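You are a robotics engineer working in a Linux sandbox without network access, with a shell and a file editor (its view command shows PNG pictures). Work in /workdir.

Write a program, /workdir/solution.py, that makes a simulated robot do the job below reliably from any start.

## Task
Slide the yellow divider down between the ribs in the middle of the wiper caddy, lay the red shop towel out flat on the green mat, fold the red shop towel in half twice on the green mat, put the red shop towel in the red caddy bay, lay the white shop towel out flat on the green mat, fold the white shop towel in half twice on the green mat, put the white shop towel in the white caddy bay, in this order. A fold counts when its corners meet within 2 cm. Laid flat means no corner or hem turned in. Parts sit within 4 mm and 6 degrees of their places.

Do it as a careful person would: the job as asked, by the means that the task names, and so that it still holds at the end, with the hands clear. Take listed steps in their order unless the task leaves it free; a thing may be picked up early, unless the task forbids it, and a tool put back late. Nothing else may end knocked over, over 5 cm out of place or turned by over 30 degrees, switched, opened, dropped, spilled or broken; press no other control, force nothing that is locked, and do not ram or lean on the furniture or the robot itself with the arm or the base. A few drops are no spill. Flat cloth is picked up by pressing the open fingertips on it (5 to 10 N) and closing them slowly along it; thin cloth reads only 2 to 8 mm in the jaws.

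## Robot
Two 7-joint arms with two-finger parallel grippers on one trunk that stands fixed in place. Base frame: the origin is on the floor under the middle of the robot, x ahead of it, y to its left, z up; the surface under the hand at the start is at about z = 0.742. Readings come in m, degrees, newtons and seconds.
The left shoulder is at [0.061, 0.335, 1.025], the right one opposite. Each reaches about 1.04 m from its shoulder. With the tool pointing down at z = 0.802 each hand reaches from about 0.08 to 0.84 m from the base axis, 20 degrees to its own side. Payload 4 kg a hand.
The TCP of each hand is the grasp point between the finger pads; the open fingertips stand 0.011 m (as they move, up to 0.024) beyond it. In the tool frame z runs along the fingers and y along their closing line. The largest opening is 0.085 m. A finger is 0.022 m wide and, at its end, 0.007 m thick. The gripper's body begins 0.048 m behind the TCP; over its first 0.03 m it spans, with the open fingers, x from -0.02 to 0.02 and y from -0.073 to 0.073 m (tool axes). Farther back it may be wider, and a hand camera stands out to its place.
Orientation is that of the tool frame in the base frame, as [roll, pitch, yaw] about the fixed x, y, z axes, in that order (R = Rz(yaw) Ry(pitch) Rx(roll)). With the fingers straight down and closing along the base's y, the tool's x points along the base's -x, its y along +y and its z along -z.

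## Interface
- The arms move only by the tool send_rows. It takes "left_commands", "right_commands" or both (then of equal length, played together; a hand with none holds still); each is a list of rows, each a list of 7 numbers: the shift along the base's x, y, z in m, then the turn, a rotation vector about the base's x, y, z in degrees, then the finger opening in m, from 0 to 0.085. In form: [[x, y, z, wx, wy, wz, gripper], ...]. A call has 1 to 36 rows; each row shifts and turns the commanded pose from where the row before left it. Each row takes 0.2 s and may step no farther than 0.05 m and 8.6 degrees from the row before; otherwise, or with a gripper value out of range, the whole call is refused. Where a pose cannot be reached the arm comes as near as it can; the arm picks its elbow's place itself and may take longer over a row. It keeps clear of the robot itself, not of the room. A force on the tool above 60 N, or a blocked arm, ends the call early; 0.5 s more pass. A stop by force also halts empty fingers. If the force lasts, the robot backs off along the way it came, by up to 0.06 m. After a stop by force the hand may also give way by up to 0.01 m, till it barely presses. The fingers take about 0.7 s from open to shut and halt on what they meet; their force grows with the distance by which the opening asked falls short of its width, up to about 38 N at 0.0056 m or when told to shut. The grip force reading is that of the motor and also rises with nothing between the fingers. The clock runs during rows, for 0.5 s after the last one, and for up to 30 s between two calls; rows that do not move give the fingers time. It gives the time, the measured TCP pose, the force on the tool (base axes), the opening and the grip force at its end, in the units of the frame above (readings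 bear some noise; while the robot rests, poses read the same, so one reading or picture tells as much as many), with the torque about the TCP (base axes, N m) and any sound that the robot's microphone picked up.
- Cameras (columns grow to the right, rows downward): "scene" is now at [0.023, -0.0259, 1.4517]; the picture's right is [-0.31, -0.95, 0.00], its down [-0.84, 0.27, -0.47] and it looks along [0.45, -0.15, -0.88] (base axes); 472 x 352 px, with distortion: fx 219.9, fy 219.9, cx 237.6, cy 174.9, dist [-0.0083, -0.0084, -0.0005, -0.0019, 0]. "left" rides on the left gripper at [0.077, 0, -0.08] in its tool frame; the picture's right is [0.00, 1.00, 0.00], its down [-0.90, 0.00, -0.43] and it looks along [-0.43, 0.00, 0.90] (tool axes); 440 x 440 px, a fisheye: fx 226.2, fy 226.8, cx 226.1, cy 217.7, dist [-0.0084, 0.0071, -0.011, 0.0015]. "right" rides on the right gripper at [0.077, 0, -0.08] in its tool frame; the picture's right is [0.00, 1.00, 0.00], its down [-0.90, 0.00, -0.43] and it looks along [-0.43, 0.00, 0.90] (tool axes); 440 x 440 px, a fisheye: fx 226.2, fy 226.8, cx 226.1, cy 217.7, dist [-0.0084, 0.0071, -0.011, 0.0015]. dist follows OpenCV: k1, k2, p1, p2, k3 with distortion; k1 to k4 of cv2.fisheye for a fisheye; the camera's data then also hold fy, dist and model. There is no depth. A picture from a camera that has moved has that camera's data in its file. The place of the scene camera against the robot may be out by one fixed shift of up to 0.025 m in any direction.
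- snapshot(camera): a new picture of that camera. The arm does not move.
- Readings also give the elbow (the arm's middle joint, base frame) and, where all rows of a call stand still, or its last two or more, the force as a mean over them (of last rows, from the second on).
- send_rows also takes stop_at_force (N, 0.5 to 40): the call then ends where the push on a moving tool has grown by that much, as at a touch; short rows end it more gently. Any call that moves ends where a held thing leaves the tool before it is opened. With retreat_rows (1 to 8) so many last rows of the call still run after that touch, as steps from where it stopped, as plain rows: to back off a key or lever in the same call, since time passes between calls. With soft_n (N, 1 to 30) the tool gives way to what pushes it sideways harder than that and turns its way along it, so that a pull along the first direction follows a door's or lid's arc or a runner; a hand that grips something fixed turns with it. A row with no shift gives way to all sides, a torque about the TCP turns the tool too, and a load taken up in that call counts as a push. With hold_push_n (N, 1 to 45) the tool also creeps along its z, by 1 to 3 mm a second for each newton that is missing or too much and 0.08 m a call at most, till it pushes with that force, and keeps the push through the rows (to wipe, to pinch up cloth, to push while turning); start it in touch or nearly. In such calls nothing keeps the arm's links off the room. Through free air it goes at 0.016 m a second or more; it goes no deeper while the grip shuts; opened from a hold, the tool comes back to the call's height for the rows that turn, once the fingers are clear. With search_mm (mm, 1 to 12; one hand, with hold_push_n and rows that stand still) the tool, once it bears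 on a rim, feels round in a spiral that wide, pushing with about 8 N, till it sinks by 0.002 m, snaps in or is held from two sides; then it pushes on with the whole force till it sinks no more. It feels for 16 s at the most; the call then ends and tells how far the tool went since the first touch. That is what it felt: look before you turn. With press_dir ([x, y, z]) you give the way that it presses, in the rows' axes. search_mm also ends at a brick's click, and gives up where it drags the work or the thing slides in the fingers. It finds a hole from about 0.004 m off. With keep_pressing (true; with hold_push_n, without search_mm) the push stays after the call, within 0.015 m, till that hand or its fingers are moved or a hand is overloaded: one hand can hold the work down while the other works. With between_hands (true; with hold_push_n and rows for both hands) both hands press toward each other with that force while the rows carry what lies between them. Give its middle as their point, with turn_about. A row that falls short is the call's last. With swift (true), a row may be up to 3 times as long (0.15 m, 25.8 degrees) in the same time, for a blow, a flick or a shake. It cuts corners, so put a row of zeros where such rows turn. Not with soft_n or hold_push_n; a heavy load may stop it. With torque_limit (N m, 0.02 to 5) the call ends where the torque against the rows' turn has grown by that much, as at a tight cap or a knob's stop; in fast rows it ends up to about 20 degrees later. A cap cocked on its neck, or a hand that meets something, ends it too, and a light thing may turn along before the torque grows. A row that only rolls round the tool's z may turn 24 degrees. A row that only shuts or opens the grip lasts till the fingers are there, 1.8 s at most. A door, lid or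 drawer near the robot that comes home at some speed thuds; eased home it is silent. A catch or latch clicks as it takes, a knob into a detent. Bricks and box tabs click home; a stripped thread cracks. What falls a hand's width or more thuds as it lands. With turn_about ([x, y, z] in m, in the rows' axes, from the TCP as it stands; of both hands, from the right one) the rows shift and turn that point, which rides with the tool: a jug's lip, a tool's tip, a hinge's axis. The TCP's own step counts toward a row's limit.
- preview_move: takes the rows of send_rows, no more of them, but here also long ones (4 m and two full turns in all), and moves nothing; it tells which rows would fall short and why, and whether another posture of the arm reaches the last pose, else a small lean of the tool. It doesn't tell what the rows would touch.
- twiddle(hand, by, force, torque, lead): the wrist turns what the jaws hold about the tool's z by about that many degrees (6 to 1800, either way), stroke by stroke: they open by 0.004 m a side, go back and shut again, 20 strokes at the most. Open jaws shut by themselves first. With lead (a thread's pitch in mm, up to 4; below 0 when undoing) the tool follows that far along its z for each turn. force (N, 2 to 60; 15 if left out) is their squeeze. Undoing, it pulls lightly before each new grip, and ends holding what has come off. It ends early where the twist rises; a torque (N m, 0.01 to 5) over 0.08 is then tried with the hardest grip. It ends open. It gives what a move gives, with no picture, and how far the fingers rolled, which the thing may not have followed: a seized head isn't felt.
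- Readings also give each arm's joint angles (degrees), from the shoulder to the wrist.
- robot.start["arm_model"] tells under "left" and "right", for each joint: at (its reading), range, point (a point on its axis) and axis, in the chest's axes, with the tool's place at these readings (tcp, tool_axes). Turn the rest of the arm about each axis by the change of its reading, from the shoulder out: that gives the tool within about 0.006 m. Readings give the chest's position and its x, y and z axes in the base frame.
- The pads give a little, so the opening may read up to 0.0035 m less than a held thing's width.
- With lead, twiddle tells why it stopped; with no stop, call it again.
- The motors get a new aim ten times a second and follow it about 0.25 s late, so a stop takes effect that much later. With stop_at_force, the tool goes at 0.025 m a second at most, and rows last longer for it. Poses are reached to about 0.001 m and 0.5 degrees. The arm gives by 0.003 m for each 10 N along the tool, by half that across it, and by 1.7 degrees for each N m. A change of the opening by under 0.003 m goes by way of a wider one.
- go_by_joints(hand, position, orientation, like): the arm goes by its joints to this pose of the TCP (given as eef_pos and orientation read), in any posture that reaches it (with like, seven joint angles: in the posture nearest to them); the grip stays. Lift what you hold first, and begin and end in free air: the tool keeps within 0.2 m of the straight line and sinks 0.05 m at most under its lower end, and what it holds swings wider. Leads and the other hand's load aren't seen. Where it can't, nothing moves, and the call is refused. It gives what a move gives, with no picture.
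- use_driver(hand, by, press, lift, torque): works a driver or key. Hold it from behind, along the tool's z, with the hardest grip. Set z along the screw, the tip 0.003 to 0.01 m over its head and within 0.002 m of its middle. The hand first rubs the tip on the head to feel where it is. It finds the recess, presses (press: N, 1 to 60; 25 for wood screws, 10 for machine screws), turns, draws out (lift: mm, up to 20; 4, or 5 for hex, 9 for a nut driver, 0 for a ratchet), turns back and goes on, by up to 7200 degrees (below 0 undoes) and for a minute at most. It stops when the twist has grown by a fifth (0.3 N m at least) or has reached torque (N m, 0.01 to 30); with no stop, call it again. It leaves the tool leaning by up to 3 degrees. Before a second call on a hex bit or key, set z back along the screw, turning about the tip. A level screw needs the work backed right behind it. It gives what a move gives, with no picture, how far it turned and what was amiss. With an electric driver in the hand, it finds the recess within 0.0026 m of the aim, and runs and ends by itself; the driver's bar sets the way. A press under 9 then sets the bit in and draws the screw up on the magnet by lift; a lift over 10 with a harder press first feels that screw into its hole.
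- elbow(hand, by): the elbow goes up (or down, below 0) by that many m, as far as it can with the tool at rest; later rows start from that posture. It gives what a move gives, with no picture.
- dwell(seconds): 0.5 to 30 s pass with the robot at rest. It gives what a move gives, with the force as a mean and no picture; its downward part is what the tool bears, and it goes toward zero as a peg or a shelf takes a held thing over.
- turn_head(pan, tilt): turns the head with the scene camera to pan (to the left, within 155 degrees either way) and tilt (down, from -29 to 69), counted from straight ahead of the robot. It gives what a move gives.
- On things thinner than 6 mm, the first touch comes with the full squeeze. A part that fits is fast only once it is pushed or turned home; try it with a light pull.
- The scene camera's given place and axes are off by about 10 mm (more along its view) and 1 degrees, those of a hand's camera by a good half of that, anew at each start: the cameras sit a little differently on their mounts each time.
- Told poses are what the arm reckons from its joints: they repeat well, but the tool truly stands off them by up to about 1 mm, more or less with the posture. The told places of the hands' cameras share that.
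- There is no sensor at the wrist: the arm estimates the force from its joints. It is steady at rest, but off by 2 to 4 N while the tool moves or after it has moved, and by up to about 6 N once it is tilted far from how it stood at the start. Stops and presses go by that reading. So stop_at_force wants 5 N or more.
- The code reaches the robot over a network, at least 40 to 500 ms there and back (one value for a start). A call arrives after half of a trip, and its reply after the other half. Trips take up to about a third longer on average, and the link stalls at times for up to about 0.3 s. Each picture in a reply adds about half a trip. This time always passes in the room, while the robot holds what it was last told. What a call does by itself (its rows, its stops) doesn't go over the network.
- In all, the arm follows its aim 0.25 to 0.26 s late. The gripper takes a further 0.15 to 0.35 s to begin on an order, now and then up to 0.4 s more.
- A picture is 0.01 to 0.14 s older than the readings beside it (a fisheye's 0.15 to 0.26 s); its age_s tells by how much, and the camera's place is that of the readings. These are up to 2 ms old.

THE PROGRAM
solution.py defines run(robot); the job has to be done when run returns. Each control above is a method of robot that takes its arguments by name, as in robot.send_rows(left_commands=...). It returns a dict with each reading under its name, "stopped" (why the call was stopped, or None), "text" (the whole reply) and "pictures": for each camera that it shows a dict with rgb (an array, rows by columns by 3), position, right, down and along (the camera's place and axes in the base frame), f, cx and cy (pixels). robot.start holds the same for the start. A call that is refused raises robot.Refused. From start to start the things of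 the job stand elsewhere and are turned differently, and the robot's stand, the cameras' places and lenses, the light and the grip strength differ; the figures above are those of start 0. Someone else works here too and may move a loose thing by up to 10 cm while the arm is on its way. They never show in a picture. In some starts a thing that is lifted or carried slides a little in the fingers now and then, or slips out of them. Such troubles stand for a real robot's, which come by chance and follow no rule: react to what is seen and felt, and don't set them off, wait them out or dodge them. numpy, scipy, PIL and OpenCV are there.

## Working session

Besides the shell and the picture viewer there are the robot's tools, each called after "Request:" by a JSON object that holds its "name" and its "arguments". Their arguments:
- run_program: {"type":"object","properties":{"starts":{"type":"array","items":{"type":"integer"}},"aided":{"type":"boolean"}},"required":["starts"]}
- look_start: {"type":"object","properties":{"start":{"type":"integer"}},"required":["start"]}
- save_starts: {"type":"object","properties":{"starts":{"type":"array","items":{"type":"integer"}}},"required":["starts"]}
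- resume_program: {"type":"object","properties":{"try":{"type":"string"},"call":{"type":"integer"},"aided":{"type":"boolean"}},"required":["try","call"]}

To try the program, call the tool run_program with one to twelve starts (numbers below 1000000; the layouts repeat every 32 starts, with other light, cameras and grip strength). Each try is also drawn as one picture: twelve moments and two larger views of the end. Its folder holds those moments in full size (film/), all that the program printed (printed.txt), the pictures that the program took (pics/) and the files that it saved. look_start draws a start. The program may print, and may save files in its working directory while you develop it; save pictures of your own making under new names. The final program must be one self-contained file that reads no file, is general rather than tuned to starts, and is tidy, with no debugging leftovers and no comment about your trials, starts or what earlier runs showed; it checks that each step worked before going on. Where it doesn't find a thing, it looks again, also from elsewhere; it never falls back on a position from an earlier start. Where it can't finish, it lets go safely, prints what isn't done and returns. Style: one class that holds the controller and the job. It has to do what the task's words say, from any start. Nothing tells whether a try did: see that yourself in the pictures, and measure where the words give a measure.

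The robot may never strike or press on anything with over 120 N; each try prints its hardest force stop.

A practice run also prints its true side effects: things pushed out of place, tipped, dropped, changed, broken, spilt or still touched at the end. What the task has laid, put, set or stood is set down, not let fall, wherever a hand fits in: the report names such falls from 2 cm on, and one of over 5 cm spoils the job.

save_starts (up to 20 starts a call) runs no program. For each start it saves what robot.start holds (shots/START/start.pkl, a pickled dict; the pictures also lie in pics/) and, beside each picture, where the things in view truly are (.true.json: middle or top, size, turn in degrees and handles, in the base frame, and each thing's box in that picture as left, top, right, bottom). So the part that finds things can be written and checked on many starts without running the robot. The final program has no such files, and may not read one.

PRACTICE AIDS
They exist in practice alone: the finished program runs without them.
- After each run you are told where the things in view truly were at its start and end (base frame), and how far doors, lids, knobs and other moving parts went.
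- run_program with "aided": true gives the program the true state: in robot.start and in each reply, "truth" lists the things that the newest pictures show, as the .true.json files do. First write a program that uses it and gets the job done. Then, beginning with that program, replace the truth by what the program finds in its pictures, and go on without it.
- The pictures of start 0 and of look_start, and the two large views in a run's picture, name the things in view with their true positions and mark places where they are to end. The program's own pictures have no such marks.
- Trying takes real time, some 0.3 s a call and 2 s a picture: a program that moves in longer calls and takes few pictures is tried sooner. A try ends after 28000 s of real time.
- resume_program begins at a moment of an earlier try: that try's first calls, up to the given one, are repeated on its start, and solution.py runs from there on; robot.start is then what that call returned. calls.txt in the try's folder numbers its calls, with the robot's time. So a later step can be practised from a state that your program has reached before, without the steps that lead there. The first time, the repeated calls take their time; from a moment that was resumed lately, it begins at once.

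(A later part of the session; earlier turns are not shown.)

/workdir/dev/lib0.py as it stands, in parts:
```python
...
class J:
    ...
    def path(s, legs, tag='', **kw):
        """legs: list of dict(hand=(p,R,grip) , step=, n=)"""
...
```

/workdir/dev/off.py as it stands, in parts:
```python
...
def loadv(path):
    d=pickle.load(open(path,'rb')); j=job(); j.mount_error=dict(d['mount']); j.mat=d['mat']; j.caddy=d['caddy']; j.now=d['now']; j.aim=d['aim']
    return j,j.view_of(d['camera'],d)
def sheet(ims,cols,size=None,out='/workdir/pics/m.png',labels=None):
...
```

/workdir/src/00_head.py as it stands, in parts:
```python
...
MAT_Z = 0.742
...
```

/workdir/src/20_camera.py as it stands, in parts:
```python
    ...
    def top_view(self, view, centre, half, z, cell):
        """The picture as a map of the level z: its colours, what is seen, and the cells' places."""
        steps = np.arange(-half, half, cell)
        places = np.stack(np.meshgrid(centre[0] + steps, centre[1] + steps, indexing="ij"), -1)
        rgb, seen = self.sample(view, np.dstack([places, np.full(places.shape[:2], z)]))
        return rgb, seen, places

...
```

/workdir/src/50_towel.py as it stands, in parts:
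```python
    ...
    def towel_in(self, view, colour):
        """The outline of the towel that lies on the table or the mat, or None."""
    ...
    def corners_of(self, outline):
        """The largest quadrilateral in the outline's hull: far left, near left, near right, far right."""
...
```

```bash
cd /workdir && cat src/50_towel.py src/60_spread.py dev/e8.py dev/devbase.py dev/which.py mk.sh lg.sh tv.py dev/off.py
```

```text
    # ------------------------------------------------------------------ seeing the towels

    def towel_in(self, view, colour):
        """The outline of the towel that lies on the table or the mat, or None."""
        cell = 0.002
        rgb, seen, places = self.top_view(view, self.on_mat(0.1, 0.15), 0.55, MAT_Z + 0.002, cell)
        bare = (self.mask_of(rgb, "table") | self.mask_of(rgb, "green")) & seen
        room = seen & ((places - self.mat[:2]) @ self.unit(self.mat[2]) > -MAT_SIZE[0] / 2 - 0.012)
        if self.caddy is not None:
            away = self.unit(self.nearest_turn(self.caddy[2] + 90, self.bearing(self.caddy[:2] - self.mat[:2]), 180))
            room &= self.outside_box(places - 0.15 * away, self.caddy, CADDY_SIZE + 0.3) > 0.006
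        cloth = (self.mask_of(rgb, colour) & room).astype(np.uint8)
        cloth = cv2.morphologyEx(cloth, cv2.MORPH_CLOSE, np.ones((3, 3)))
        cloth = cv2.morphologyEx(cloth, cv2.MORPH_OPEN, np.ones((2, 2)), anchor=(0, 0))
        for patch in self.patches(cloth, 0.008 / cell ** 2):
            rim = (cv2.dilate(patch.astype(np.uint8), np.ones((9, 9))) > 0) & ~patch
            if bare[rim].mean() > 0.45 and cloth[patch].mean() > 0.75 and patch.sum() * cell ** 2 < 0.11:
                contour = cv2.findContours(patch.astype(np.uint8), cv2.RETR_EXTERNAL, cv2.CHAIN_APPROX_NONE)[0][0]
                return places[contour[:, 0, 1], contour[:, 0, 0]]
        return None

    def locate_towel(self, colour, place=None):
        """The towel's outline, seen from above."""
        def finder(view):
            return self.towel_in(view, colour)

        if place is None:
            place = self.search(finder, colour + " towel", self.survey[::-1]).mean(axis=0)
        return self.look_down_on(place, 0.38, finder, colour + " towel")[1]

    @staticmethod
    def area_of(outline):
        return cv2.contourArea(np.float32(outline * 1000)) * 1e-6

    @staticmethod
    def depth_in(outline, point):
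        """How far a point lies inside an outline."""
        return cv2.pointPolygonTest(np.float32(outline * 1000), (1000 * float(point[0]), 1000 * float(point[1])), True) / 1000

    def corners_of(self, outline):
        """The largest quadrilateral in the outline's hull: far left, near left, near right, far right."""
        hull = outline[cv2.convexHull(np.float32(outline * 1000), returnPoints=False)[:, 0]]
        spans = hull[None] - hull[:, None]
        areas = spans[:, :, None, 0] * spans[:, None, :, 1] - spans[:, :, None, 1] * spans[:, None, :, 0]
        first, third = np.unravel_index(np.argmax(np.ptp(areas, axis=2)), areas.shape[:2])
        corners = hull[[first, np.argmin(areas[first, third]), third, np.argmax(areas[first, third])]]
        return max((np.roll(corners, -k, axis=0) for k in range(4)),
                   key=lambda c: (c[0] + c[1] - c[2] - c[3])[1] + (c[0] + c[3] - c[1] - c[2])[0])

    def flatness(self, outline):
        """The towel's shortest side, its share of a whole square, and its bluntest corner's lack."""
        corners = self.corners_of(outline)
        sides = np.linalg.norm(corners - np.roll(corners, 1, axis=0), axis=1)
        middle, size, turn = self.box_of(outline)
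        square = middle + np.array([[1, 1], [-1, 1], [-1, -1], [1, -1]]) * size / 2 @ [self.unit(turn), self.unit(turn + 90)]
        return sides, self.area_of(outline) / TOWEL_SIDE ** 2, np.array([-self.depth_in(outline, point) for point in square])

    # ------------------------------------------------------------------ pinching cloth

    def bite(self, outline, corner, outward, inward, gap=PINCH_GAP, inset=0.005):
        """Where the jaws' middle goes at a corner, with the outer finger `inset` inside the hem. The
        jaws close along `outward`, and `inward` leads from the corner along that hem."""
        offsets = np.arange(0.05, -0.13, -0.002)
        for aside in np.arange(0.008, 0.06, 0.003):
            on = np.array([self.depth_in(outline, corner + aside * inward + k * outward) > 0 for k in offsets])
            hem = int(np.argmax(on))
            if on[hem:hem + int((gap + inset) / 0.002) + 3].all():
                return corner + (aside + 0.004) * inward + (offsets[hem] - inset - gap / 2) * outward
        return corner + 0.025 * (inward - outward)

    def touching(self, hand, at, yaws, gap=PINCH_GAP):
        """The pose that sets both fingertips down at `at`. To reach it the hand may lean, but only
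        about the jaws' closing line, since both fingers have to bear on the cloth."""
        poses = []
        for lean, yaw in itertools.product(sorted(range(-24, 46, 3), key=abs), yaws):
            pose = np.r_[at, MAT_Z + 0.003, yaw, lean * self.unit(yaw), gap]
            pose[:3] -= self.rotation(pose).apply([0.0, 0.0, FINGERTIP])
            edge = np.clip(lean / 10, -1, 1) * FINGER_WIDTH / 2 * np.cos(np.radians(lean))
            pose[:3] += np.r_[-0.6 * edge * self.unit(yaw), FINGER_WIDTH / 2 * abs(np.sin(np.radians(lean)))]
            poses.append(pose)
        return min(poses, key=lambda pose: max(self.overreach(hand, pose), 0.003))

    def still_there(self, hand, colour, outline):
        """Whether the hand's camera sees the towel where its outline was."""
        rgb, seen, places = self.top_view(self.shoot(hand), self.aim[hand], 0.09, MAT_Z + 0.006, 0.004)
        depth = np.apply_along_axis(lambda point: self.depth_in(outline, point), 2, places)
        bare = (self.mask_of(rgb, "table") | self.mask_of(rgb, "green"))[seen & (depth > 0.008)]
        cloth = self.mask_of(rgb, colour)[seen & (depth < -0.015) & (depth > -0.03)]
        return bare.sum() <= 0.1 * bare.size and cloth.sum() <= 0.35 * cloth.size

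    def pinch(self, colour, outline, grasps, push=7.0):
        """Presses the open fingertips of one or both hands on the cloth and draws them together."""
        goals = {hand: self.altered(grasps[hand], by=[0.0, 0.0, 0.06]) if hand in grasps else self.parking(hand)
                 for hand in HANDS}
        self.fly(settle=1, **goals)
        if not self.still_there(next(iter(grasps)), colour, outline):
            raise RuntimeError(f"the {colour} towel was not where it had been seen")
        self.move({**{hand: self.altered(pose, by=[0.0, 0.0, 0.012]) for hand, pose in grasps.items()}, "step": 0.02},
                  {**grasps, "step": 0.006})
        self.squeeze(grasps, push)
        if min(map(self.gap, grasps)) < 0.001:
            raise RuntimeError(f"a pinch on the {colour} towel caught nothing")

    def squeeze(self, grasps, push):
        """Shuts the jaws slowly while they press on the cloth, then takes a firm grip."""
        narrow = {hand: self.altered(pose, by=[0.0, 0.0, -0.002], gap=0.004) for hand, pose in grasps.items()}
        shut = {hand: self.altered(pose, gap=0.0) for hand, pose in narrow.items()}
        steps = int((max(pose[6] for pose in grasps.values()) - 0.004) / 0.0035)
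        self.attempt({**grasps, "rows": 4}, {**narrow, "rows": steps, "ramp": True}, {**narrow, "rows": 3},
                     {**shut, "rows": 2}, hold_push_n=push)
        for hand in grasps:
            self.aim[hand][6] = 0.0
        for _ in range(2):
            weak = [hand for hand in grasps if self.now[hand + "_grasp_force"] < 13]
            if weak:
                self.attempt({hand: self.altered(self.aim[hand], gap=self.gap(hand) + 0.0032) for hand in weak},
                             {**{hand: self.aim[hand] for hand in weak}, "rows": 3})
        for hand in grasps:
            self.aim[hand][6] = 0.0

    def carry(self, *legs, **options):
        """Moves with cloth in the jaws, and goes on after a stop as long as the cloth is still there."""
        hands = [hand for hand in HANDS if any(hand in leg for leg in legs)]
        if not self.attempt(*legs, **options) or min(map(self.gap, hands)) < 0.0008:
            raise RuntimeError(self.now["stopped"] or "the cloth could not be carried there")

    # ------------------------------------------------------------------ spreading

    def towel_place(self):
        """Where on the mat a flat towel is best in reach of both hands."""
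        return self.on_mat(np.clip((0.533 - self.mat[0]) / 3, -0.015, 0.015), np.clip(-self.mat[1] / 5, 0.0, 0.028))

    def drag(self, colour, outline):
        """Draws the towel across the mat by one corner, which pulls its far hem out straight."""
        hand = "left" if outline[:, 1].mean() > self.mat[1] - 0.03 else "right"
        lead, ahead = -SIDE[hand] * self.unit(self.mat[2] + 90), self.unit(self.mat[2])
        corner = max(self.corners_of(outline), key=lambda point: point @ (ahead + lead))
        outward = corner - outline.mean(axis=0)
        outward = self.unit(self.bearing(outward / np.linalg.norm(outward) + 0.7 * lead))
        across = self.unit(self.nearest_turn(self.bearing(outward) + 90, self.bearing(-ahead), 180))
        yaws = [self.nearest_turn(self.bearing(outward) + 90, way * SIDE[hand], 180) for way in (80, 160)]
        at = self.bite(outline, corner, outward, across)
        self.pinch(colour, outline, {hand: self.touching(hand, at, yaws)})
        yaw = self.aim[hand][3]
        hem = self.towel_place() + 0.075 * ahead
        entry = hem - 0.12 * lead + min((at - hem) @ ahead, 0.0) * ahead
        way = [[*at, TOUCH_Z + 0.05], [*entry, TOUCH_Z + 0.09],
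               [*(hem + 0.06 * lead), TOUCH_Z + 0.05], [*(hem + 0.115 * lead), TOUCH_Z + 0.006]]
        self.carry(*({hand: self.reach(hand, point, yaw, 0.0), "step": 0.035} for point in way))
        self.move({hand: self.altered(self.aim[hand], gap=PINCH_GAP), "rows": 3})

    def pair_at(self, ahead, height, spacing, gap=0.0, lean=0.0):
        """Both hands side by side, `ahead` of the middle of the towel's place and this high over it."""
        middle = self.towel_place() + ahead * self.unit(self.mat[2])
        return {hand: self.reach(hand, [*(middle + SIDE[hand] * spacing / 2 * self.unit(self.mat[2] + 90)),
                                        TOUCH_Z + height], self.mat[2] + 90 * SIDE[hand], gap,
                                 lean * self.unit(self.mat[2])) for hand in HANDS}

    def hem_grasps(self, outline, way):
        """The pinches at both corners of the far hem (way 1) or the near one (way -1)."""
        ends = self.corners_of(outline)[[0, 3] if way > 0 else [1, 2]]
        along = self.bearing(ends[0] - ends[1])
        outward = way * self.unit(along - 90)
        return {hand: self.touching(hand, self.bite(outline, end, outward, -SIDE[hand] * self.unit(along)),
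                                    [along - 90 + 90 * SIDE[hand]]) for hand, end in zip(HANDS, ends)}

    def hang_and_lay(self, colour, outline, way, grasps):
        """Lifts the towel by two corners till it hangs free, draws it taut and lays it down."""
        spacing = np.linalg.norm(grasps["left"][:2] - grasps["right"][:2])
        self.pinch(colour, outline, grasps)
        self.carry({**{hand: self.altered(self.aim[hand], by=[0.0, 0.0, 0.03]) for hand in HANDS}, "step": 0.015},
                   self.pair_at(0.0, 0.2, spacing - 0.012), self.pair_at(-0.18 * way, 0.3, spacing - 0.012), {"rows": 2})
        self.attempt({**self.pair_at(-0.18 * way, 0.3, TOWEL_SIDE - 0.02), "step": 0.003}, stop_at_force=7)
        spacing = np.linalg.norm(self.aim["left"][:2] - self.aim["right"][:2]) - 0.005
        self.carry({**self.pair_at(-0.18 * way, 0.27, spacing), "step": 0.02},
                   {**self.pair_at(0.035 * way, 0.055, spacing), "step": 0.03},
                   {**self.pair_at(0.083 * way, 0.032, spacing), "step": 0.02})
        self.let_go(way, spacing)

    def let_go(self, way, spacing):
        """Sets the pinched hem straight down and strokes its pleat open with the parting fingers."""
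        def pressing(ahead, gap):
            return {hand: self.touching(hand, pose[:2] + self.rotation(pose).apply([0.0, 0.0, FINGERTIP])[:2], [pose[3]], gap)
                    for hand, pose in self.pair_at(ahead * way, 0.0, spacing).items()}

        self.carry({**pressing(0.083, 0.0), "step": 0.008})
        self.attempt({**pressing(0.083, 0.0), "rows": 3}, {**pressing(0.115, PINCH_GAP), "rows": 11, "ramp": True},
                     {**pressing(0.12, PINCH_GAP), "rows": 2}, hold_push_n=4)
        self.move({**{hand: self.altered(self.aim[hand], by=[0.0, 0.0, 0.03], gap=PINCH_GAP) for hand in HANDS}, "step": 0.015})


trace('flatness')
def run(robot):
    j = Dev(robot)
    k = which(robot)
    colour = ('red', 'white')[k % 2]
    try:
        j.find_mat()
        for h in HANDS: j.unwind(h)
        for h in HANDS:
            j.calibrate(h); j.log('cal', h, j.mount_error[h], j.mat)
        j.locate_caddy()
        o = j.locate_towel(colour); j.tw(colour, 'start')
        j.drag(colour, o)
        ways = [1, -1, 1]
        for n in range(6):
            o = j.locate_towel(colour, j.towel_place()); j.tw(colour); j.flatness(o)
            if not ways: break
            try:
                g = j.hem_grasps(o, ways[0])
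                j.hang_and_lay(colour, o, ways[0], g); ways.pop(0)
            except RuntimeError as e:
                j.log('ERR', e)
                j.attempt({h: j.altered(j.aim[h], z=min(j.aim[h][2], TOUCH_Z + 0.03)) for h in HANDS}, {h: j.altered(j.aim[h], z=min(j.aim[h][2], TOUCH_Z + 0.03), gap=0.05) for h in HANDS})
        j.log('DONE')
    except Exception:
        j.log(traceback.format_exc())


import time, traceback, pickle
np.set_printoptions(precision=4, suppress=True, linewidth=220)


class Spy:
    """Counts and logs the robot's calls."""
    def __init__(s, robot, log):
        s._r = robot; s._log = log; s.n = 0; s.start = robot.start; s.Refused = robot.Refused; s.truth = {}; s.t = 0
        s.see(robot.start)
    def see(s, r):
        for t in r.get('truth', []) or []:
            s.truth[t['name']] = t
    def __getattr__(s, name):
        f = getattr(s._r, name)
        def call(**kw):
            r = f(**kw); s.n += 1; s.see(r); s.t = r.get('t', s.t)
            if name != 'snapshot' and 't' in r:
                import inspect
                who = [x.function for x in inspect.stack(0)[1:7] if x.function not in ('attempt', 'move', 'call')][:2]
                out = f"[{s.n}] t={r['t']} {'<'.join(who)}"
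                for h in HANDS:
                    if h + '_commands' in kw or kw.get('hand') == h:
                        out += f" | {h[0]}{len(kw.get(h + '_commands', []))} {r[h+'_eef_pos']} F={r[h+'_wrist_force']} gap={r[h+'_finger_gap']*1000:.1f} g={r[h+'_grasp_force']} j7={r[h+'_joint angles'][6]:.0f}"
                extra = [l for l in r['text'].split('\n') if not l.startswith(('t:', 'left_', 'right_', 'chest', 'head', 'left joints allow', 'right joints allow', 'stops so far'))]
                s._log(out, *(['!!'] + extra if extra else []))
            return r
        return call


class Dev(TowelJob):
    def __init__(s, robot):
        s.logf = open('log.txt', 'w')
        spy = Spy(robot, s.log)
        if 'left_eef_pos' not in robot.start:
            spy.start = spy.dwell(seconds=0.5)
        super().__init__(spy)
        s.shots = 0
    def log(s, *a):
        print(*a, file=s.logf, flush=True)
    def resume(s):
        for h in HANDS:
            g = 0.0 if s.now[h + '_grasp_force'] > 6 else min(OPEN, s.gap(h))
            s.aim[h] = s.measured(h, SIDE[h] * (145 - s.now[h + '_joint angles'][6]), g)
    def shoot(s, camera):
        v = super().shoot(camera)
        s.keep(v)
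        return v
    def keep(s, v):
        import inspect
        who = inspect.stack(0)[2].function
        d = {k: x for k, x in v.items() if k not in ('image', 'free')}
        d.update(truth=dict(s.robot.truth), mount=dict(s.mount_error), mat=s.mat, caddy=s.caddy, gaps={h: s.gap(h) for h in HANDS}, aim={h: s.aim[h].copy() for h in HANDS}, now={k: x for k, x in s.now.items() if k not in ('pictures', 'truth', 'text')}, who=who)
        pickle.dump(d, open(f'v{s.robot.n:04d}_{v["camera"]}_{who}.pkl', 'wb'))
        s.log(f'[{s.robot.n}] shoot', v['camera'], who)
    def T(s, name):
        return s.robot.truth.get(name)
    def tw(s, name, tag=''):
        t = s.T(name + ' shop towel')
        if t:
            s.log('   TRUTH', tag, name, t['own_corners'], 'open', t['lies_open'], 'top', t['top_z'])
            return np.array(t['own_corners'])


def trace(*names):
    for name in names:
        def make(name):
            base = getattr(TowelJob, name)
            def wrapped(s, *a, **k):
                r = base(s, *a, **k)
                def short(x):
                    if isinstance(x, Rotation): return str(np.round(x.as_euler('xyz', degrees=True), 2))
                    if isinstance(x, (tuple, list)): return '(' + ', '.join(short(y) for y in x) + ')'
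                    if isinstance(x, dict): return '{..}'
                    if isinstance(x, np.ndarray) and x.size > 24: return f'<{x.shape}>'
                    if isinstance(x, float): return f'{x:.4f}'
                    return str(x).replace('\n', '')
                s.log(f'   >> {name}{short(a)} = {short(r)}')
                return r
            return wrapped
        setattr(Dev, name, make(name))
STARTS = {0: [0.4483, 0.1056, 1.0644], 1: [0.4152, 0.1977, 1.0816], 2: [0.4117, 0.2041, 1.0783], 3: [0.4648, 0.2818, 1.075], 4: [0.4865, 0.2421, 1.0557], 5: [0.5036, 0.203, 0.9941], 6: [0.4649, 0.2811, 1.0601], 7: [0.4351, 0.15, 1.0672], 8: [0.5326, 0.1048, 1.007], 9: [0.505, 0.2755, 1.0309], 10: [0.507, 0.1956, 1.0284], 11: [0.4424, 0.1254, 1.0382], 12: [0.4249, 0.1749, 1.0634], 13: [0.4826, 0.2495, 1.0455], 14: [0.5162, 0.3409, 0.9929], 15: [0.5327, 0.1052, 1.0098], 16: [0.4899, 0.2349, 1.0527], 17: [0.422, 0.1827, 1.0804], 18: [0.5272, 0.1305, 0.9813], 19: [0.4273, 0.169, 1.0799], 20: [0.4764, 0.2627, 1.0024], 21: [0.5089, 0.1896, 0.9987], 22: [0.4901, 0.2345, 1.0525], 23: [0.3744, 0.0352, 1.012], 24: [0.5093, 0.1885, 1.0417], 25: [0.5026, 0.2041, 1.0075], 26: [0.4301, 0.1629, 1.0677], 27: [0.4487, 0.1005, 1.0349], 28: [0.5146, 0.1744, 1.0076], 29: [0.4425, 0.1242, 1.0508], 30: [0.4855, 0.2443, 1.05], 31: [0.469, 0.2756, 1.0458]}
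def which(robot):
    p = np.array(robot.start['left_eef_pos'])
    return min(STARTS, key=lambda k: np.linalg.norm(p - STARTS[k]))
#!/bin/bash
# mk.sh experiment-files...
cd /workdir; cat src/[0-8]*.py dev/devbase.py dev/which.py "$@" > solution.py; python3 -m py_compile solution.py; date
#!/bin/bash
# lg.sh run n starts... : the last n log lines without traceback
r=$1; n=$2; shift; shift
for s in "$@"; do echo "== $s"; grep -v -e '^    [^ ]' -e '^      ' -e '^  File' -e Traceback -e '^$' -e 'fly<look' -e 'shoot' runs/${r}_start$s/log.txt | sed -e 's/the commanded pose.*//' -e 's/ j7=[-0-9]*//g' | tail -n $n | cut -c1-${W:-300}; done
# tv.py run pattern cols size starts... : top views of the mat from the saved looks
import sys; sys.path.insert(0,'/workdir/dev')
from off import *
run,pat,cols,size=sys.argv[1],sys.argv[2],int(sys.argv[3]),int(sys.argv[4])
ims=[];lab=[]
for s in sys.argv[5:]:
    s,_,sl=s.partition(':'); sl=slice(*[int(x) if x else None for x in sl.split(':')]) if sl else slice(None)
    fs=[f for f in sorted(glob.glob(f'/workdir/runs/{run}_start{s}/v*{pat}*.pkl')) if int(f.split('/v')[-1][:4])>22]
    for f in fs[sl]:
        j,v=loadv(f); rgb,seen,pl=j.top_view(v,j.mat,0.21,MAT_Z+0.002,0.42/size)
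        ims.append((rgb*v['table']/130*1.15)[::-1,::-1]); lab.append(s+' '+f.split('/v')[-1][:4])
sheet(ims,cols,labels=lab)
"""Offline access to the job class."""
import glob, pickle, sys, numpy as np, cv2
np.set_printoptions(precision=4, suppress=True, linewidth=200)
ns={}
exec(compile(''.join(open(f).read() for f in sorted(glob.glob('/workdir/src/[0-8]*.py'))),'src','exec'),ns)
globals().update({k:v for k,v in ns.items() if not k.startswith('__')})
class R: pass
def job(start=0):
    r=R(); r.start=pickle.load(open(f'/workdir/shots/{start}/start.pkl','rb')); return TowelJob(r)
def loadv(path):
    d=pickle.load(open(path,'rb')); j=job(); j.mount_error=dict(d['mount']); j.mat=d['mat']; j.caddy=d['caddy']; j.now=d['now']; j.aim=d['aim']
    return j,j.view_of(d['camera'],d)
def sheet(ims,cols,size=None,out='/workdir/pics/m.png',labels=None):
    ims=[np.clip(i,0,255).astype(np.uint8) for i in ims]
    if size: ims=[cv2.resize(i,(size,int(size*i.shape[0]/i.shape[1])),interpolation=cv2.INTER_AREA if i.shape[1]>size else cv2.INTER_CUBIC) for i in ims]
    h=max(i.shape[0] for i in ims); w=max(i.shape[1] for i in ims)
    W=np.zeros((h*((len(ims)+cols-1)//cols),w*cols,3),np.uint8)
    for k,i in enumerate(ims):
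        i=np.ascontiguousarray(i)
        if labels: cv2.putText(i,str(labels[k]),(2,12),0,0.42,(255,255,0),1,cv2.LINE_AA)
        W[h*(k//cols):h*(k//cols)+i.shape[0],w*(k%cols):w*(k%cols)+i.shape[1]]=i
    cv2.imwrite(out,W[:,:,::-1])
```

```bash
cd /workdir && cat src/40_divider.py src/41_divider.py dev/e7.py
```

```text
    # ------------------------------------------------------------------ seeing caddy and divider

    def caddy_in(self, view):
        """The caddy's middle and the bearing of its red bay, from the bays' labels, or None."""
        cell = 0.004
        rgb, seen, places = self.top_view(view, self.mat, 0.72, CADDY_FLOOR_Z, cell)
        pale = self.mask_of(rgb, "white") & seen
        bare = (self.mask_of(rgb, "table") | self.mask_of(rgb, "green")) & seen
        for patch in self.patches(self.mask_of(rgb, "red") & seen, 0.3 * LABEL_SIZE.prod() / cell ** 2):
            rim = (cv2.dilate(patch.astype(np.uint8), np.ones((7, 7))) > 0) & ~patch & seen
            middle, _, turn = self.box_of(places[patch])
            scores = {}
            for way in turn + 90.0 * np.arange(4):
                other = np.r_[middle - 1.8 * BAY_OFFSET * self.unit(way), way]
                area = self.outside_box(places, other, (0.16, 0.08)) < 0
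                scores[way] = np.mean((pale & (rgb[..., 1] > 140))[area]) - 5 * np.mean(bare[area])
            way = max(scores, key=scores.get)
            if pale[rim].mean() > 0.5 and scores[way] > 0.15:
                along = places[patch] @ self.unit(way)
                back = middle @ self.unit(way) - along.min() + BAY_OFFSET - LABEL_SIZE[0] / 2
                return np.r_[middle - back * self.unit(way), way]
        return None

    def fit_caddy(self, view, caddy):
        """Refines the caddy's pose on the edges of its labels, seen from above."""
        def off_label(points, guess):
            return np.min([self.outside_box(points, guess[:3] + np.r_[bay * self.unit(guess[2]), 0.0],
                                            LABEL_SIZE + guess[3]) for bay in (-BAY_OFFSET, BAY_OFFSET)], axis=0)

        guess = np.r_[caddy, 0.0]
        pixels, _ = self.border(view, self.coloured(view, "red"), every=2)
        for span in (0.03, 0.004, 0.002):
            points = self.on_level(view, pixels, CADDY_FLOOR_Z)
            points = points[np.abs(off_label(points, guess)) < span]
            if len(points) < 40:
                raise RuntimeError("the caddy's labels were not seen well")
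            guess = least_squares(lambda x: 1000 * np.r_[off_label(points, x), 3.0 * x[3]], guess,
                                  loss="soft_l1", f_scale=0.3, x_scale="jac").x
            pixels = self.label_edges(view, guess[:3])
        return guess[:3]

    def label_edges(self, view, caddy):
        spots, ways = [], []
        for bay, side in itertools.product((-BAY_OFFSET, BAY_OFFSET), range(4)):
            outward, along = self.unit(caddy[2] + 90 * side), self.unit(caddy[2] + 90 * side + 90)
            if side % 2 or outward @ self.unit(caddy[2]) * bay < 0:
                middle = caddy[:2] + bay * self.unit(caddy[2]) + outward * LABEL_SIZE[side % 2] / 2
                for offset in np.linspace(-0.075, 0.075, 15 if side % 2 else 50):
                    spots.append([*(middle + offset * along), CADDY_FLOOR_Z])
                    ways.append([*(0.001 * outward), 0.0])
        pixels = self.project(view, spots)
        pixels, beyond = self.sharpen(view, pixels, self.project(view, np.add(spots, ways)) - pixels)
        return pixels[~self.mask_of(beyond, "yellow")]

    @staticmethod
    def off_divider(plate, position, directions):
        """The angles by which sight lines pass outside the divider. A plate is its middle and its
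        rotation, whose axes run along its length, its thickness and its height."""
        sights = plate[0] + plate[1].apply(DIVIDER_CORNERS) - position
        normals = np.cross(sights[:, None], sights[None])[~np.eye(8, dtype=bool)]
        normals /= np.linalg.norm(normals, axis=1, keepdims=True) + 1e-15
        return (directions @ normals[(normals @ sights.T < 1e-9).all(axis=1)].T).max(axis=-1)

    def fit_divider(self, view, plate, slack):
        """Fits the plate to the yellow outline; `slack` tells how freely it shifts and turns along
        its axes. Gives the plate and the share by which it covers the yellow of the picture."""
        def moved(x):
            return plate[0] + plate[1].apply(x[:3] * slack[:3]), \
                plate[1] * Rotation.from_rotvec(x[3:6] * slack[3:], degrees=True)

        rows, columns = np.indices(view["free"].shape)
        position, grid = self.rays(view, np.dstack([columns, rows]))
        region = self.off_divider(plate, position, grid) < 0.2
        yellow = self.coloured(view, "yellow") & region
        pixels, beyond = self.border(view, yellow)
        _, directions = self.rays(view, pixels[beyond.max(axis=1) > 75])
        if len(directions) < 40:
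            return plate, 0.0
        x = least_squares(lambda x: np.r_[view["f"] * self.off_divider(moved(x), position, directions) - x[6], x],
                          np.zeros(7), loss="soft_l1", f_scale=0.4).x
        lit = (view["image"] * (130.0 / view["table"])).max(axis=-1) > 75
        model = (view["f"] * self.off_divider(moved(x), position, grid) < 1.0) & view["free"] & (lit | yellow)
        return moved(x), (model & yellow).sum() / (model | yellow).sum()

    def divider_in(self, view):
        """The divider's plate, standing or lying, or None."""
        cell = 0.003
        rgb, seen, places = self.top_view(view, self.mat, 0.66, SEATED_Z, cell)
        best = (None, 0.7)
        for patch in self.patches(self.mask_of(rgb, "yellow") & seen, 20)[:2]:
            middle, size, turn = self.box_of(places[patch])
            turn += 90.0 * (size[1] > size[0])
            for lying, end in itertools.product((False, True), (0.0, -0.5, 0.5)):
                at = np.r_[middle + end * (DIVIDER_SIZE[0] - size.max()) * self.unit(turn), SEATED_Z]
                if lying:
                    at = np.r_[self.on_level(view, self.project(view, at), MAT_Z + 0.003), MAT_Z + 0.003]
                plate = at, Rotation.from_euler("xz", [90.0 * lying, turn], degrees=True)
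                best = max(best, self.fit_divider(view, plate, LYING if lying else STANDING), key=lambda fit: fit[1])
        return best[0]

    # ------------------------------------------------------------------ fitting the divider

    def locate_caddy(self):
        rough = self.search(self.caddy_in, "caddy", self.survey[::-1]) if self.caddy is None else self.caddy
        self.caddy = self.fit_caddy(*self.look_down_on(rough, 0.24, self.caddy_in, "caddy"))

    def locate_divider(self):
        rough = self.search(self.divider_in, "divider", self.survey[::-1])
        return self.look_down_on(rough[0], 0.25, self.divider_in, "divider")[1]

    def holding(self, middle, yaw, tilt, offset, gap=0.0):
        """The pose that holds a standing divider, leaning along it and off its middle by so much."""
        height = middle[2] + DIVIDER_SIZE[2] / 2 - 0.009 + 0.00022 * tilt
        return np.r_[middle[:2] + offset * self.unit(yaw), height, yaw, tilt * self.unit(yaw), gap]

    def choose_hold(self, plate):
        """The hand, yaw, tilt and offset that reach both the divider and its slot. Where it is out
        of reach head on, the jaws come at it a little askew and its loose rest turns along."""
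        slot = np.r_[self.caddy[:2], SEATED_Z]
        choices = []
        for hand, way, tilt, offset, askew in itertools.product(
                HANDS, (90, 230), (0, 15, 30, 40, 47, 54), (0.0, 0.02, 0.035, 0.05), range(-24, 25, 3)):
            yaw = self.nearest_turn(self.bearing(plate[1].as_matrix()[:, 0]), way * SIDE[hand], 180) + askew
            final = self.nearest_turn(self.caddy[2] + 90, yaw, 180)
            beyond = max(self.overreach(hand, self.holding(plate[0], yaw, tilt, offset)),
                         self.overreach(hand, self.holding(slot, final, tilt, offset)))
            cost = 4000 * max(beyond - 0.006, 0.0) + 300 * beyond + abs(askew) + 0.1 * tilt + 100 * offset
            cost += 2 * (hand == "left") + 3 * (abs(yaw) > 180) + 100 * (abs(final) > 285)
            choices.append((cost, hand, yaw, tilt, offset))
        return min(choices)[1:]

    def grip(self, hand, pose):
        """Shuts the jaws on the divider with their full force."""
        for _ in range(3):
            self.attempt({hand: self.altered(pose, gap=0.0), "rows": 3})
            if 0.003 < self.gap(hand) < 0.0075 and self.now[hand + "_grasp_force"] > 15:
                return
            self.attempt({hand: self.altered(pose, gap=0.016), "rows": 2})
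        raise RuntimeError("the jaws did not close on the divider")

    def pick_divider(self, plate):
        """Takes the standing divider and lifts it; gives the hand and the tilt and offset of its hold."""
        for _ in range(4):
            hand, yaw, tilt, offset = self.choose_hold(plate)
            pose = self.holding(plate[0], yaw, tilt, offset, gap=0.045)
            over = self.altered(pose, by=np.r_[-0.012 * self.unit(self.bearing(pose[:2])), 0.045])
            self.fly(settle=2, **{hand: over, OTHER[hand]: self.parking(OTHER[hand])})
            seen, share = self.fit_divider(self.shoot(hand), plate, STANDING)
            if share > 0.7 and np.linalg.norm(seen[0] - plate[0]) < 0.008:
                break
            plate = self.locate_divider()
        else:
            raise RuntimeError("the divider was not where it had been seen")
        pose = self.holding(seen[0], yaw, tilt, offset, gap=0.045)
        self.move({hand: self.altered(pose, by=[0.0, 0.0, 0.03]), "step": 0.015})
        self.move({hand: pose, "step": 0.005}, stop_at_force=15)
        self.move({hand: self.altered(pose, gap=0.014), "rows": 2, "ramp": True})
        self.grip(hand, pose)
        self.move({hand: self.altered(self.aim[hand], by=[0.0, 0.0, 0.056]), "step": 0.012})
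        return hand, tilt, offset

    def held_plate(self, hand, view, tilt, offset):
        """The divider as the camera of the holding hand sees it, and how far along it has slid."""
        pose = self.measured(hand)
        middle = pose[:3] - self.holding(np.zeros(3), pose[3], tilt, offset)[:3]
        turn = Rotation.from_euler("z", pose[3], degrees=True)
        fits = [self.fit_divider(view, (middle + turn.apply([slid, 0.0, 0.0]), turn), HELD)
                for slid in (0.0, 0.012, 0.03)]
        plate, share = max(fits, key=lambda fit: fit[1])
        if share < 0.5 or self.gap(hand) < 0.003:
            raise RuntimeError("the divider is not in the hand")
        return plate, (plate[0] - middle) @ turn.apply([1.0, 0.0, 0.0])

    def level_divider(self, hand, tilt, offset):
        """Stands the divider on the mat between the loosened jaws and takes a new, square hold."""
        middle = np.r_[self.on_mat(0.0, 0.05 * SIDE[hand]), MAT_Z + DIVIDER_SIZE[2] / 2]
        pose = self.holding(middle, self.aim[hand][3], tilt, offset)
        high = max(self.aim[hand][2], pose[2] + 0.075)
        self.move({hand: self.altered(self.aim[hand], z=high), "step": 0.02},
                  {hand: self.altered(pose, z=high), "step": 0.03})
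        self.attempt({hand: self.altered(pose, by=[0.0, 0.0, -0.012]), "step": 0.005}, stop_at_force=10)
        self.attempt({hand: self.altered(self.aim[hand], gap=0.012), "rows": 4})
        self.attempt({hand: self.altered(pose, gap=0.012), "step": 0.005})
        self.grip(hand, pose)
        self.move({hand: self.altered(self.aim[hand], by=[0.0, 0.0, 0.054]), "step": 0.02})

    def line_up(self, hand, tilt, offset, slid, nudge):
        """Hovers with the divider over its slot, corrected by sight. False if it slid in the jaws."""
        yaw = self.nearest_turn(self.caddy[2] + 90, self.aim[hand][3], 180)
        middle = np.r_[self.caddy[:2] - slid * self.unit(yaw), SEATED_Z + 0.048]
        pose = self.holding(middle, yaw, tilt, offset)
        self.move({hand: self.altered(pose, by=[0.0, 0.0, 0.008]), "step": 0.03})
        for _ in range(4):
            self.move({hand: pose, "step": 0.01}, {"rows": 2})
            view = self.shoot(hand)
            plate, now_slid = self.held_plate(hand, view, tilt, offset)
            if abs(now_slid - slid) > 0.0015:
                return False
            rough = self.caddy_in(view)
            if rough is not None and self.label_share(view, self.caddy) < 0.9:
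                self.caddy = rough
            self.caddy = self.fit_caddy(view, self.caddy)
            shift = self.caddy[:2] + nudge * self.unit(self.caddy[2]) - plate[0][:2]
            turn = self.nearest_turn(self.caddy[2] + 90 - self.bearing(plate[1].as_matrix()[:, 0]), 0.0, 180)
            middle[:2] += shift
            yaw += turn
            pose = self.holding(middle, yaw, tilt, offset)
            if np.linalg.norm(shift) < 0.0025 and abs(turn) < 1.0:
                self.move({hand: pose})
                return True
        raise RuntimeError("the divider could not be lined up with its slot")

    def label_share(self, view, caddy):
        """The share of the red label's place that looks red."""
        rgb, seen, places = self.top_view(view, caddy, 0.25, CADDY_FLOOR_Z, 0.004)
        label = np.r_[caddy[:2] + BAY_OFFSET * self.unit(caddy[2]), caddy[2]]
        area = (self.outside_box(places, label, LABEL_SIZE) < 0) & seen
        red = np.any(self.patches(self.mask_of(rgb, "red") & seen) or [~area], axis=0)
        return red[area].sum() / max(area.sum(), 1)

    def slide_in(self, hand, tilt, offset, slid):
        """Lowers the divider between the ribs; backs out again if it catches on them."""
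        hover = self.aim[hand].copy()
        if self.attempt({hand: self.altered(hover, by=[0.0, 0.0, -0.02]), "step": 0.002}, stop_at_force=8):
            if abs(self.held_plate(hand, self.shoot(hand), tilt, offset)[1] - slid) < 0.0015:
                self.attempt({hand: self.altered(hover, by=[0.0, 0.0, -0.052]), "step": 0.004}, stop_at_force=12)
                if self.aim[hand][2] < hover[2] - 0.045:
                    return True
        self.move({hand: self.altered(self.aim[hand], z=hover[2] + 0.008), "step": 0.008})
        return False

    def divider_is_seated(self):
        view = self.look("right", self.looking_at("right", self.caddy[:2] - [0.07, 0.0], 0.28))
        self.caddy = self.fit_caddy(view, self.caddy)
        home = np.r_[self.caddy[:2], SEATED_Z], Rotation.from_euler("z", self.caddy[2] + 90, degrees=True)
        plate, share = self.fit_divider(view, home, SEATED)
        shift = np.abs(home[1].inv().apply(plate[0] - home[0]))
        turn = np.degrees((home[1].inv() * plate[1]).magnitude())
        return share > 0.7 and shift.max() < 0.005 and turn < 3.0

    def insert_divider(self):
        self.locate_caddy()
        hand, tilt, offset = self.pick_divider(self.locate_divider())
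        slid = self.held_plate(hand, self.shoot(hand), tilt, offset)[1]
        square = abs(slid) < 0.003
        for nudge in (0.0, 0.0, 0.0007, -0.0007, 0.0014, -0.0014, 0.0):
            if not square:
                self.level_divider(hand, tilt, offset)
                slid = self.held_plate(hand, self.shoot(hand), tilt, offset)[1]
            square = self.line_up(hand, tilt, offset, slid, nudge)
            if square and self.slide_in(hand, tilt, offset, slid):
                break
        else:
            raise RuntimeError("the divider did not go between the ribs")
        self.attempt({hand: self.altered(self.aim[hand], gap=0.04), "rows": 3})
        if not self.divider_is_seated():
            raise RuntimeError("the divider does not sit in its place")


trace('choose_hold', 'held_plate', 'fit_caddy', 'line_up', 'slide_in', 'divider_is_seated', 'locate_divider', 'level_divider')
def run(robot):
    j = Dev(robot)
    try:
        j.find_mat()
        for h in ('left', 'right'):
            j.calibrate(h); j.log('cal', h, j.mount_error[h], j.mat)
        j.insert_divider()
        j.log('DONE')
    except Exception:
        j.log(traceback.format_exc())
```

```bash
cd /workdir && W=420 ./lg.sh 014 6 3 21 23; tail -n 12 runs/014_start3/log.txt | cut -c1-300
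```

```text
== 3
[25] t=61.5 fly<pinch | l27 [0.9774, 0.1911, 0.8239] F=[-0.9, -0.6, 1.0] gap=45.2 g=0.1 | r27 [0.4508, -0.5493, 1.0133] F=[0.3, 0.6, 0.7] gap=85.3 g=0.0
[27] t=70.1 pinch<drag | l36 [0.9776, 0.1909, 0.7817] F=[-1.1, -0.7, 1.1] gap=45.2 g=0.0
[28] t=74.0 pinch<drag | l15 [0.9773, 0.1909, 0.7787] F=[-1.7, -1.1, 1.1] gap=45.2 g=0.0
[29] t=79.4 squeeze<pinch | l29 [0.9909, 0.192, 0.7653] F=[-1.5, -0.9, 3.1] gap=4.0 g=0.0 !! left hand out of reach, approached as far as the arm can: row 17 (row 17: joint 4 at its end (1 is at the shoulder); short by 0.0 m and 0.0 degrees)
[30] t=82.1 squeeze<pinch | l4 [0.981, 0.1965, 0.7649] F=[-1.5, 0.0, 4.0] gap=0.0 g=36.3
RuntimeError: a pinch on the white towel caught nothing
== 21
[25] t=56.8 fly<pinch | l27 [0.9754, 0.1799, 0.8239] F=[1.2, 0.1, -0.8] gap=45.2 g=0.0 | r27 [0.4501, -0.5492, 1.0131] F=[0.4, -0.3, -0.7] gap=85.2 g=0.0
[27] t=65.3 pinch<drag | l36 [0.9754, 0.1796, 0.7823] F=[0.9, 0.3, 0.0] gap=45.2 g=0.0
[28] t=69.4 pinch<drag | l16 [0.9754, 0.1796, 0.779] F=[0.9, -0.6, -0.1] gap=45.2 g=0.1
[29] t=72.1 squeeze<pinch | l29 [0.9864, 0.1817, 0.7664] F=[1.1, -0.6, 0.1] gap=45.2 g=0.1 !! left hand out of reach, approached as far as the arm can: row 6 (row 6: joint 4 at its end (1 is at the shoulder); short by 0.0 m and 0.0 degrees)
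[30] t=74.8 squeeze<pinch | l4 [0.9774, 0.1844, 0.767] F=[0.1, -0.6, -0.5] gap=0.0 g=30.3
RuntimeError: a pinch on the white towel caught nothing
== 23
[2] t=7.4 unwind<run | r0 [0.4501, -0.5502, 1.0116] F=[1.2, -0.3, -2.0] gap=85.3 g=0.1
cal left [-0.009  -0.0068 -0.0087  0.0048 -0.0064 -0.0088] [ 0.4818 -0.19    0.1719]
cal right [ 0.0011  0.0038  0.0019  0.0074  0.0024 -0.0005] [ 0.4825 -0.1904  0.0721]
   TRUTH start white [[0.592, 0.104, 0.741], [0.742, 0.106, 0.741], [0.775, 0.268, 0.741], [0.641, 0.278, 0.76]] open 0.33 top 0.773
[25] t=53.5 fly<pinch | l25 [0.9412, 0.0797, 0.824] F=[1.1, 1.4, 2.3] gap=45.2 g=0.1 | r25 [0.45, -0.5494, 1.0132] F=[0.7, 0.9, -0.7] gap=85.3 g=0.0
RuntimeError: the white towel was not where it had been seen
[30] t=82.1 squeeze<pinch | l4 [0.981, 0.1965, 0.7649] F=[-1.5, 0.0, 4.0] gap=0.0 g=36.3 j7=-31
Traceback (most recent call last):
  File "solution.py", line 1031, in run
    j.drag(colour, o)
    ~~~~~~^^^^^^^^^^^
  File "solution.py", line 884, in drag
    self.pinch(colour, outline, {hand: self.touching(hand, at, yaws)})
    ~~~~~~~~~~^^^^^^^^^^^^^^^^^^^^^^^^^^^^^^^^^^^^^^^^^^^^^^^^^^^^^^^^
  File "solution.py", line 843, in pinch
    raise RuntimeError(f"a pinch on the {colour} towel caught nothing")
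RuntimeError: a pinch on the white towel caught nothing
```

```bash
cd /workdir && ls runs/014_start3 | head -40; cat > /tmp/a.py <<'E'
import sys; sys.path.insert(0,'/workdir/dev')
from off import *
ims=[]
for s in (3,21,23):
    fs=sorted(glob.glob(f'/workdir/runs/014_start{s}/v*look*.pkl'))
    f=fs[-1]; j,v=loadv(f); o=j.towel_in(v,'white')
    print(f, j.corners_of(o), v['truth'].get('white shop towel',{}).get('own_corners'))
    ims.append(v['rgb'])
    c=np.array([0.8,0.2]); rgb,seen,pl=j.top_view(v,c,0.33,MAT_Z+0.002,0.0015)
    im=np.ascontiguousarray(np.clip(rgb*v['table']/130,0,255).astype(np.uint8))
    for p in o: cv2.circle(im,(int((p[1]-c[1]+0.33)/0.0015),int((p[0]-c[0]+0.33)/0.0015)),1,(0,0,255),-1)
    ims.append(im[::-1,::-1])
sheet(ims,2)
E
python3 /tmp/a.py
```

```text
calls.txt
film
film.png
log.txt
pics
printed.txt
solution.py
v0004_left_look.pkl
v0006_left_look.pkl
v0008_left_look.pkl
v0010_left_look.pkl
v0012_right_look.pkl
v0014_right_look.pkl
v0016_right_look.pkl
v0018_right_look.pkl
v0020_right_look.pkl
v0022_left_look.pkl
v0024_left_look.pkl
v0026_left_still_there.pkl
/workdir/runs/014_start3/v0024_left_look.pkl [[1.2291 0.6577]
 [0.9971 0.6577]
 [1.0771 0.1637]
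 [1.2291 0.1097]] [[0.72, 0.202, 0.741], [0.866, 0.238, 0.741], [0.857, 0.402, 0.741], [0.728, 0.383, 0.76]]
/workdir/runs/014_start21/v0024_left_look.pkl [[1.2297 0.6102]
 [1.0037 0.6102]
 [1.0757 0.1482]
 [1.2297 0.0922]] [[0.719, 0.197, 0.741], [0.869, 0.212, 0.741], [0.881, 0.373, 0.741], [0.754, 0.377, 0.758]]
/workdir/runs/014_start23/v0024_left_look.pkl [[ 1.1303  0.5077]
 [ 0.9223  0.5077]
 [ 0.9783  0.0257]
 [ 1.1303 -0.0183]] [[0.592, 0.104, 0.741], [0.742, 0.106, 0.741], [0.775, 0.268, 0.741], [0.641, 0.278, 0.76]]
```

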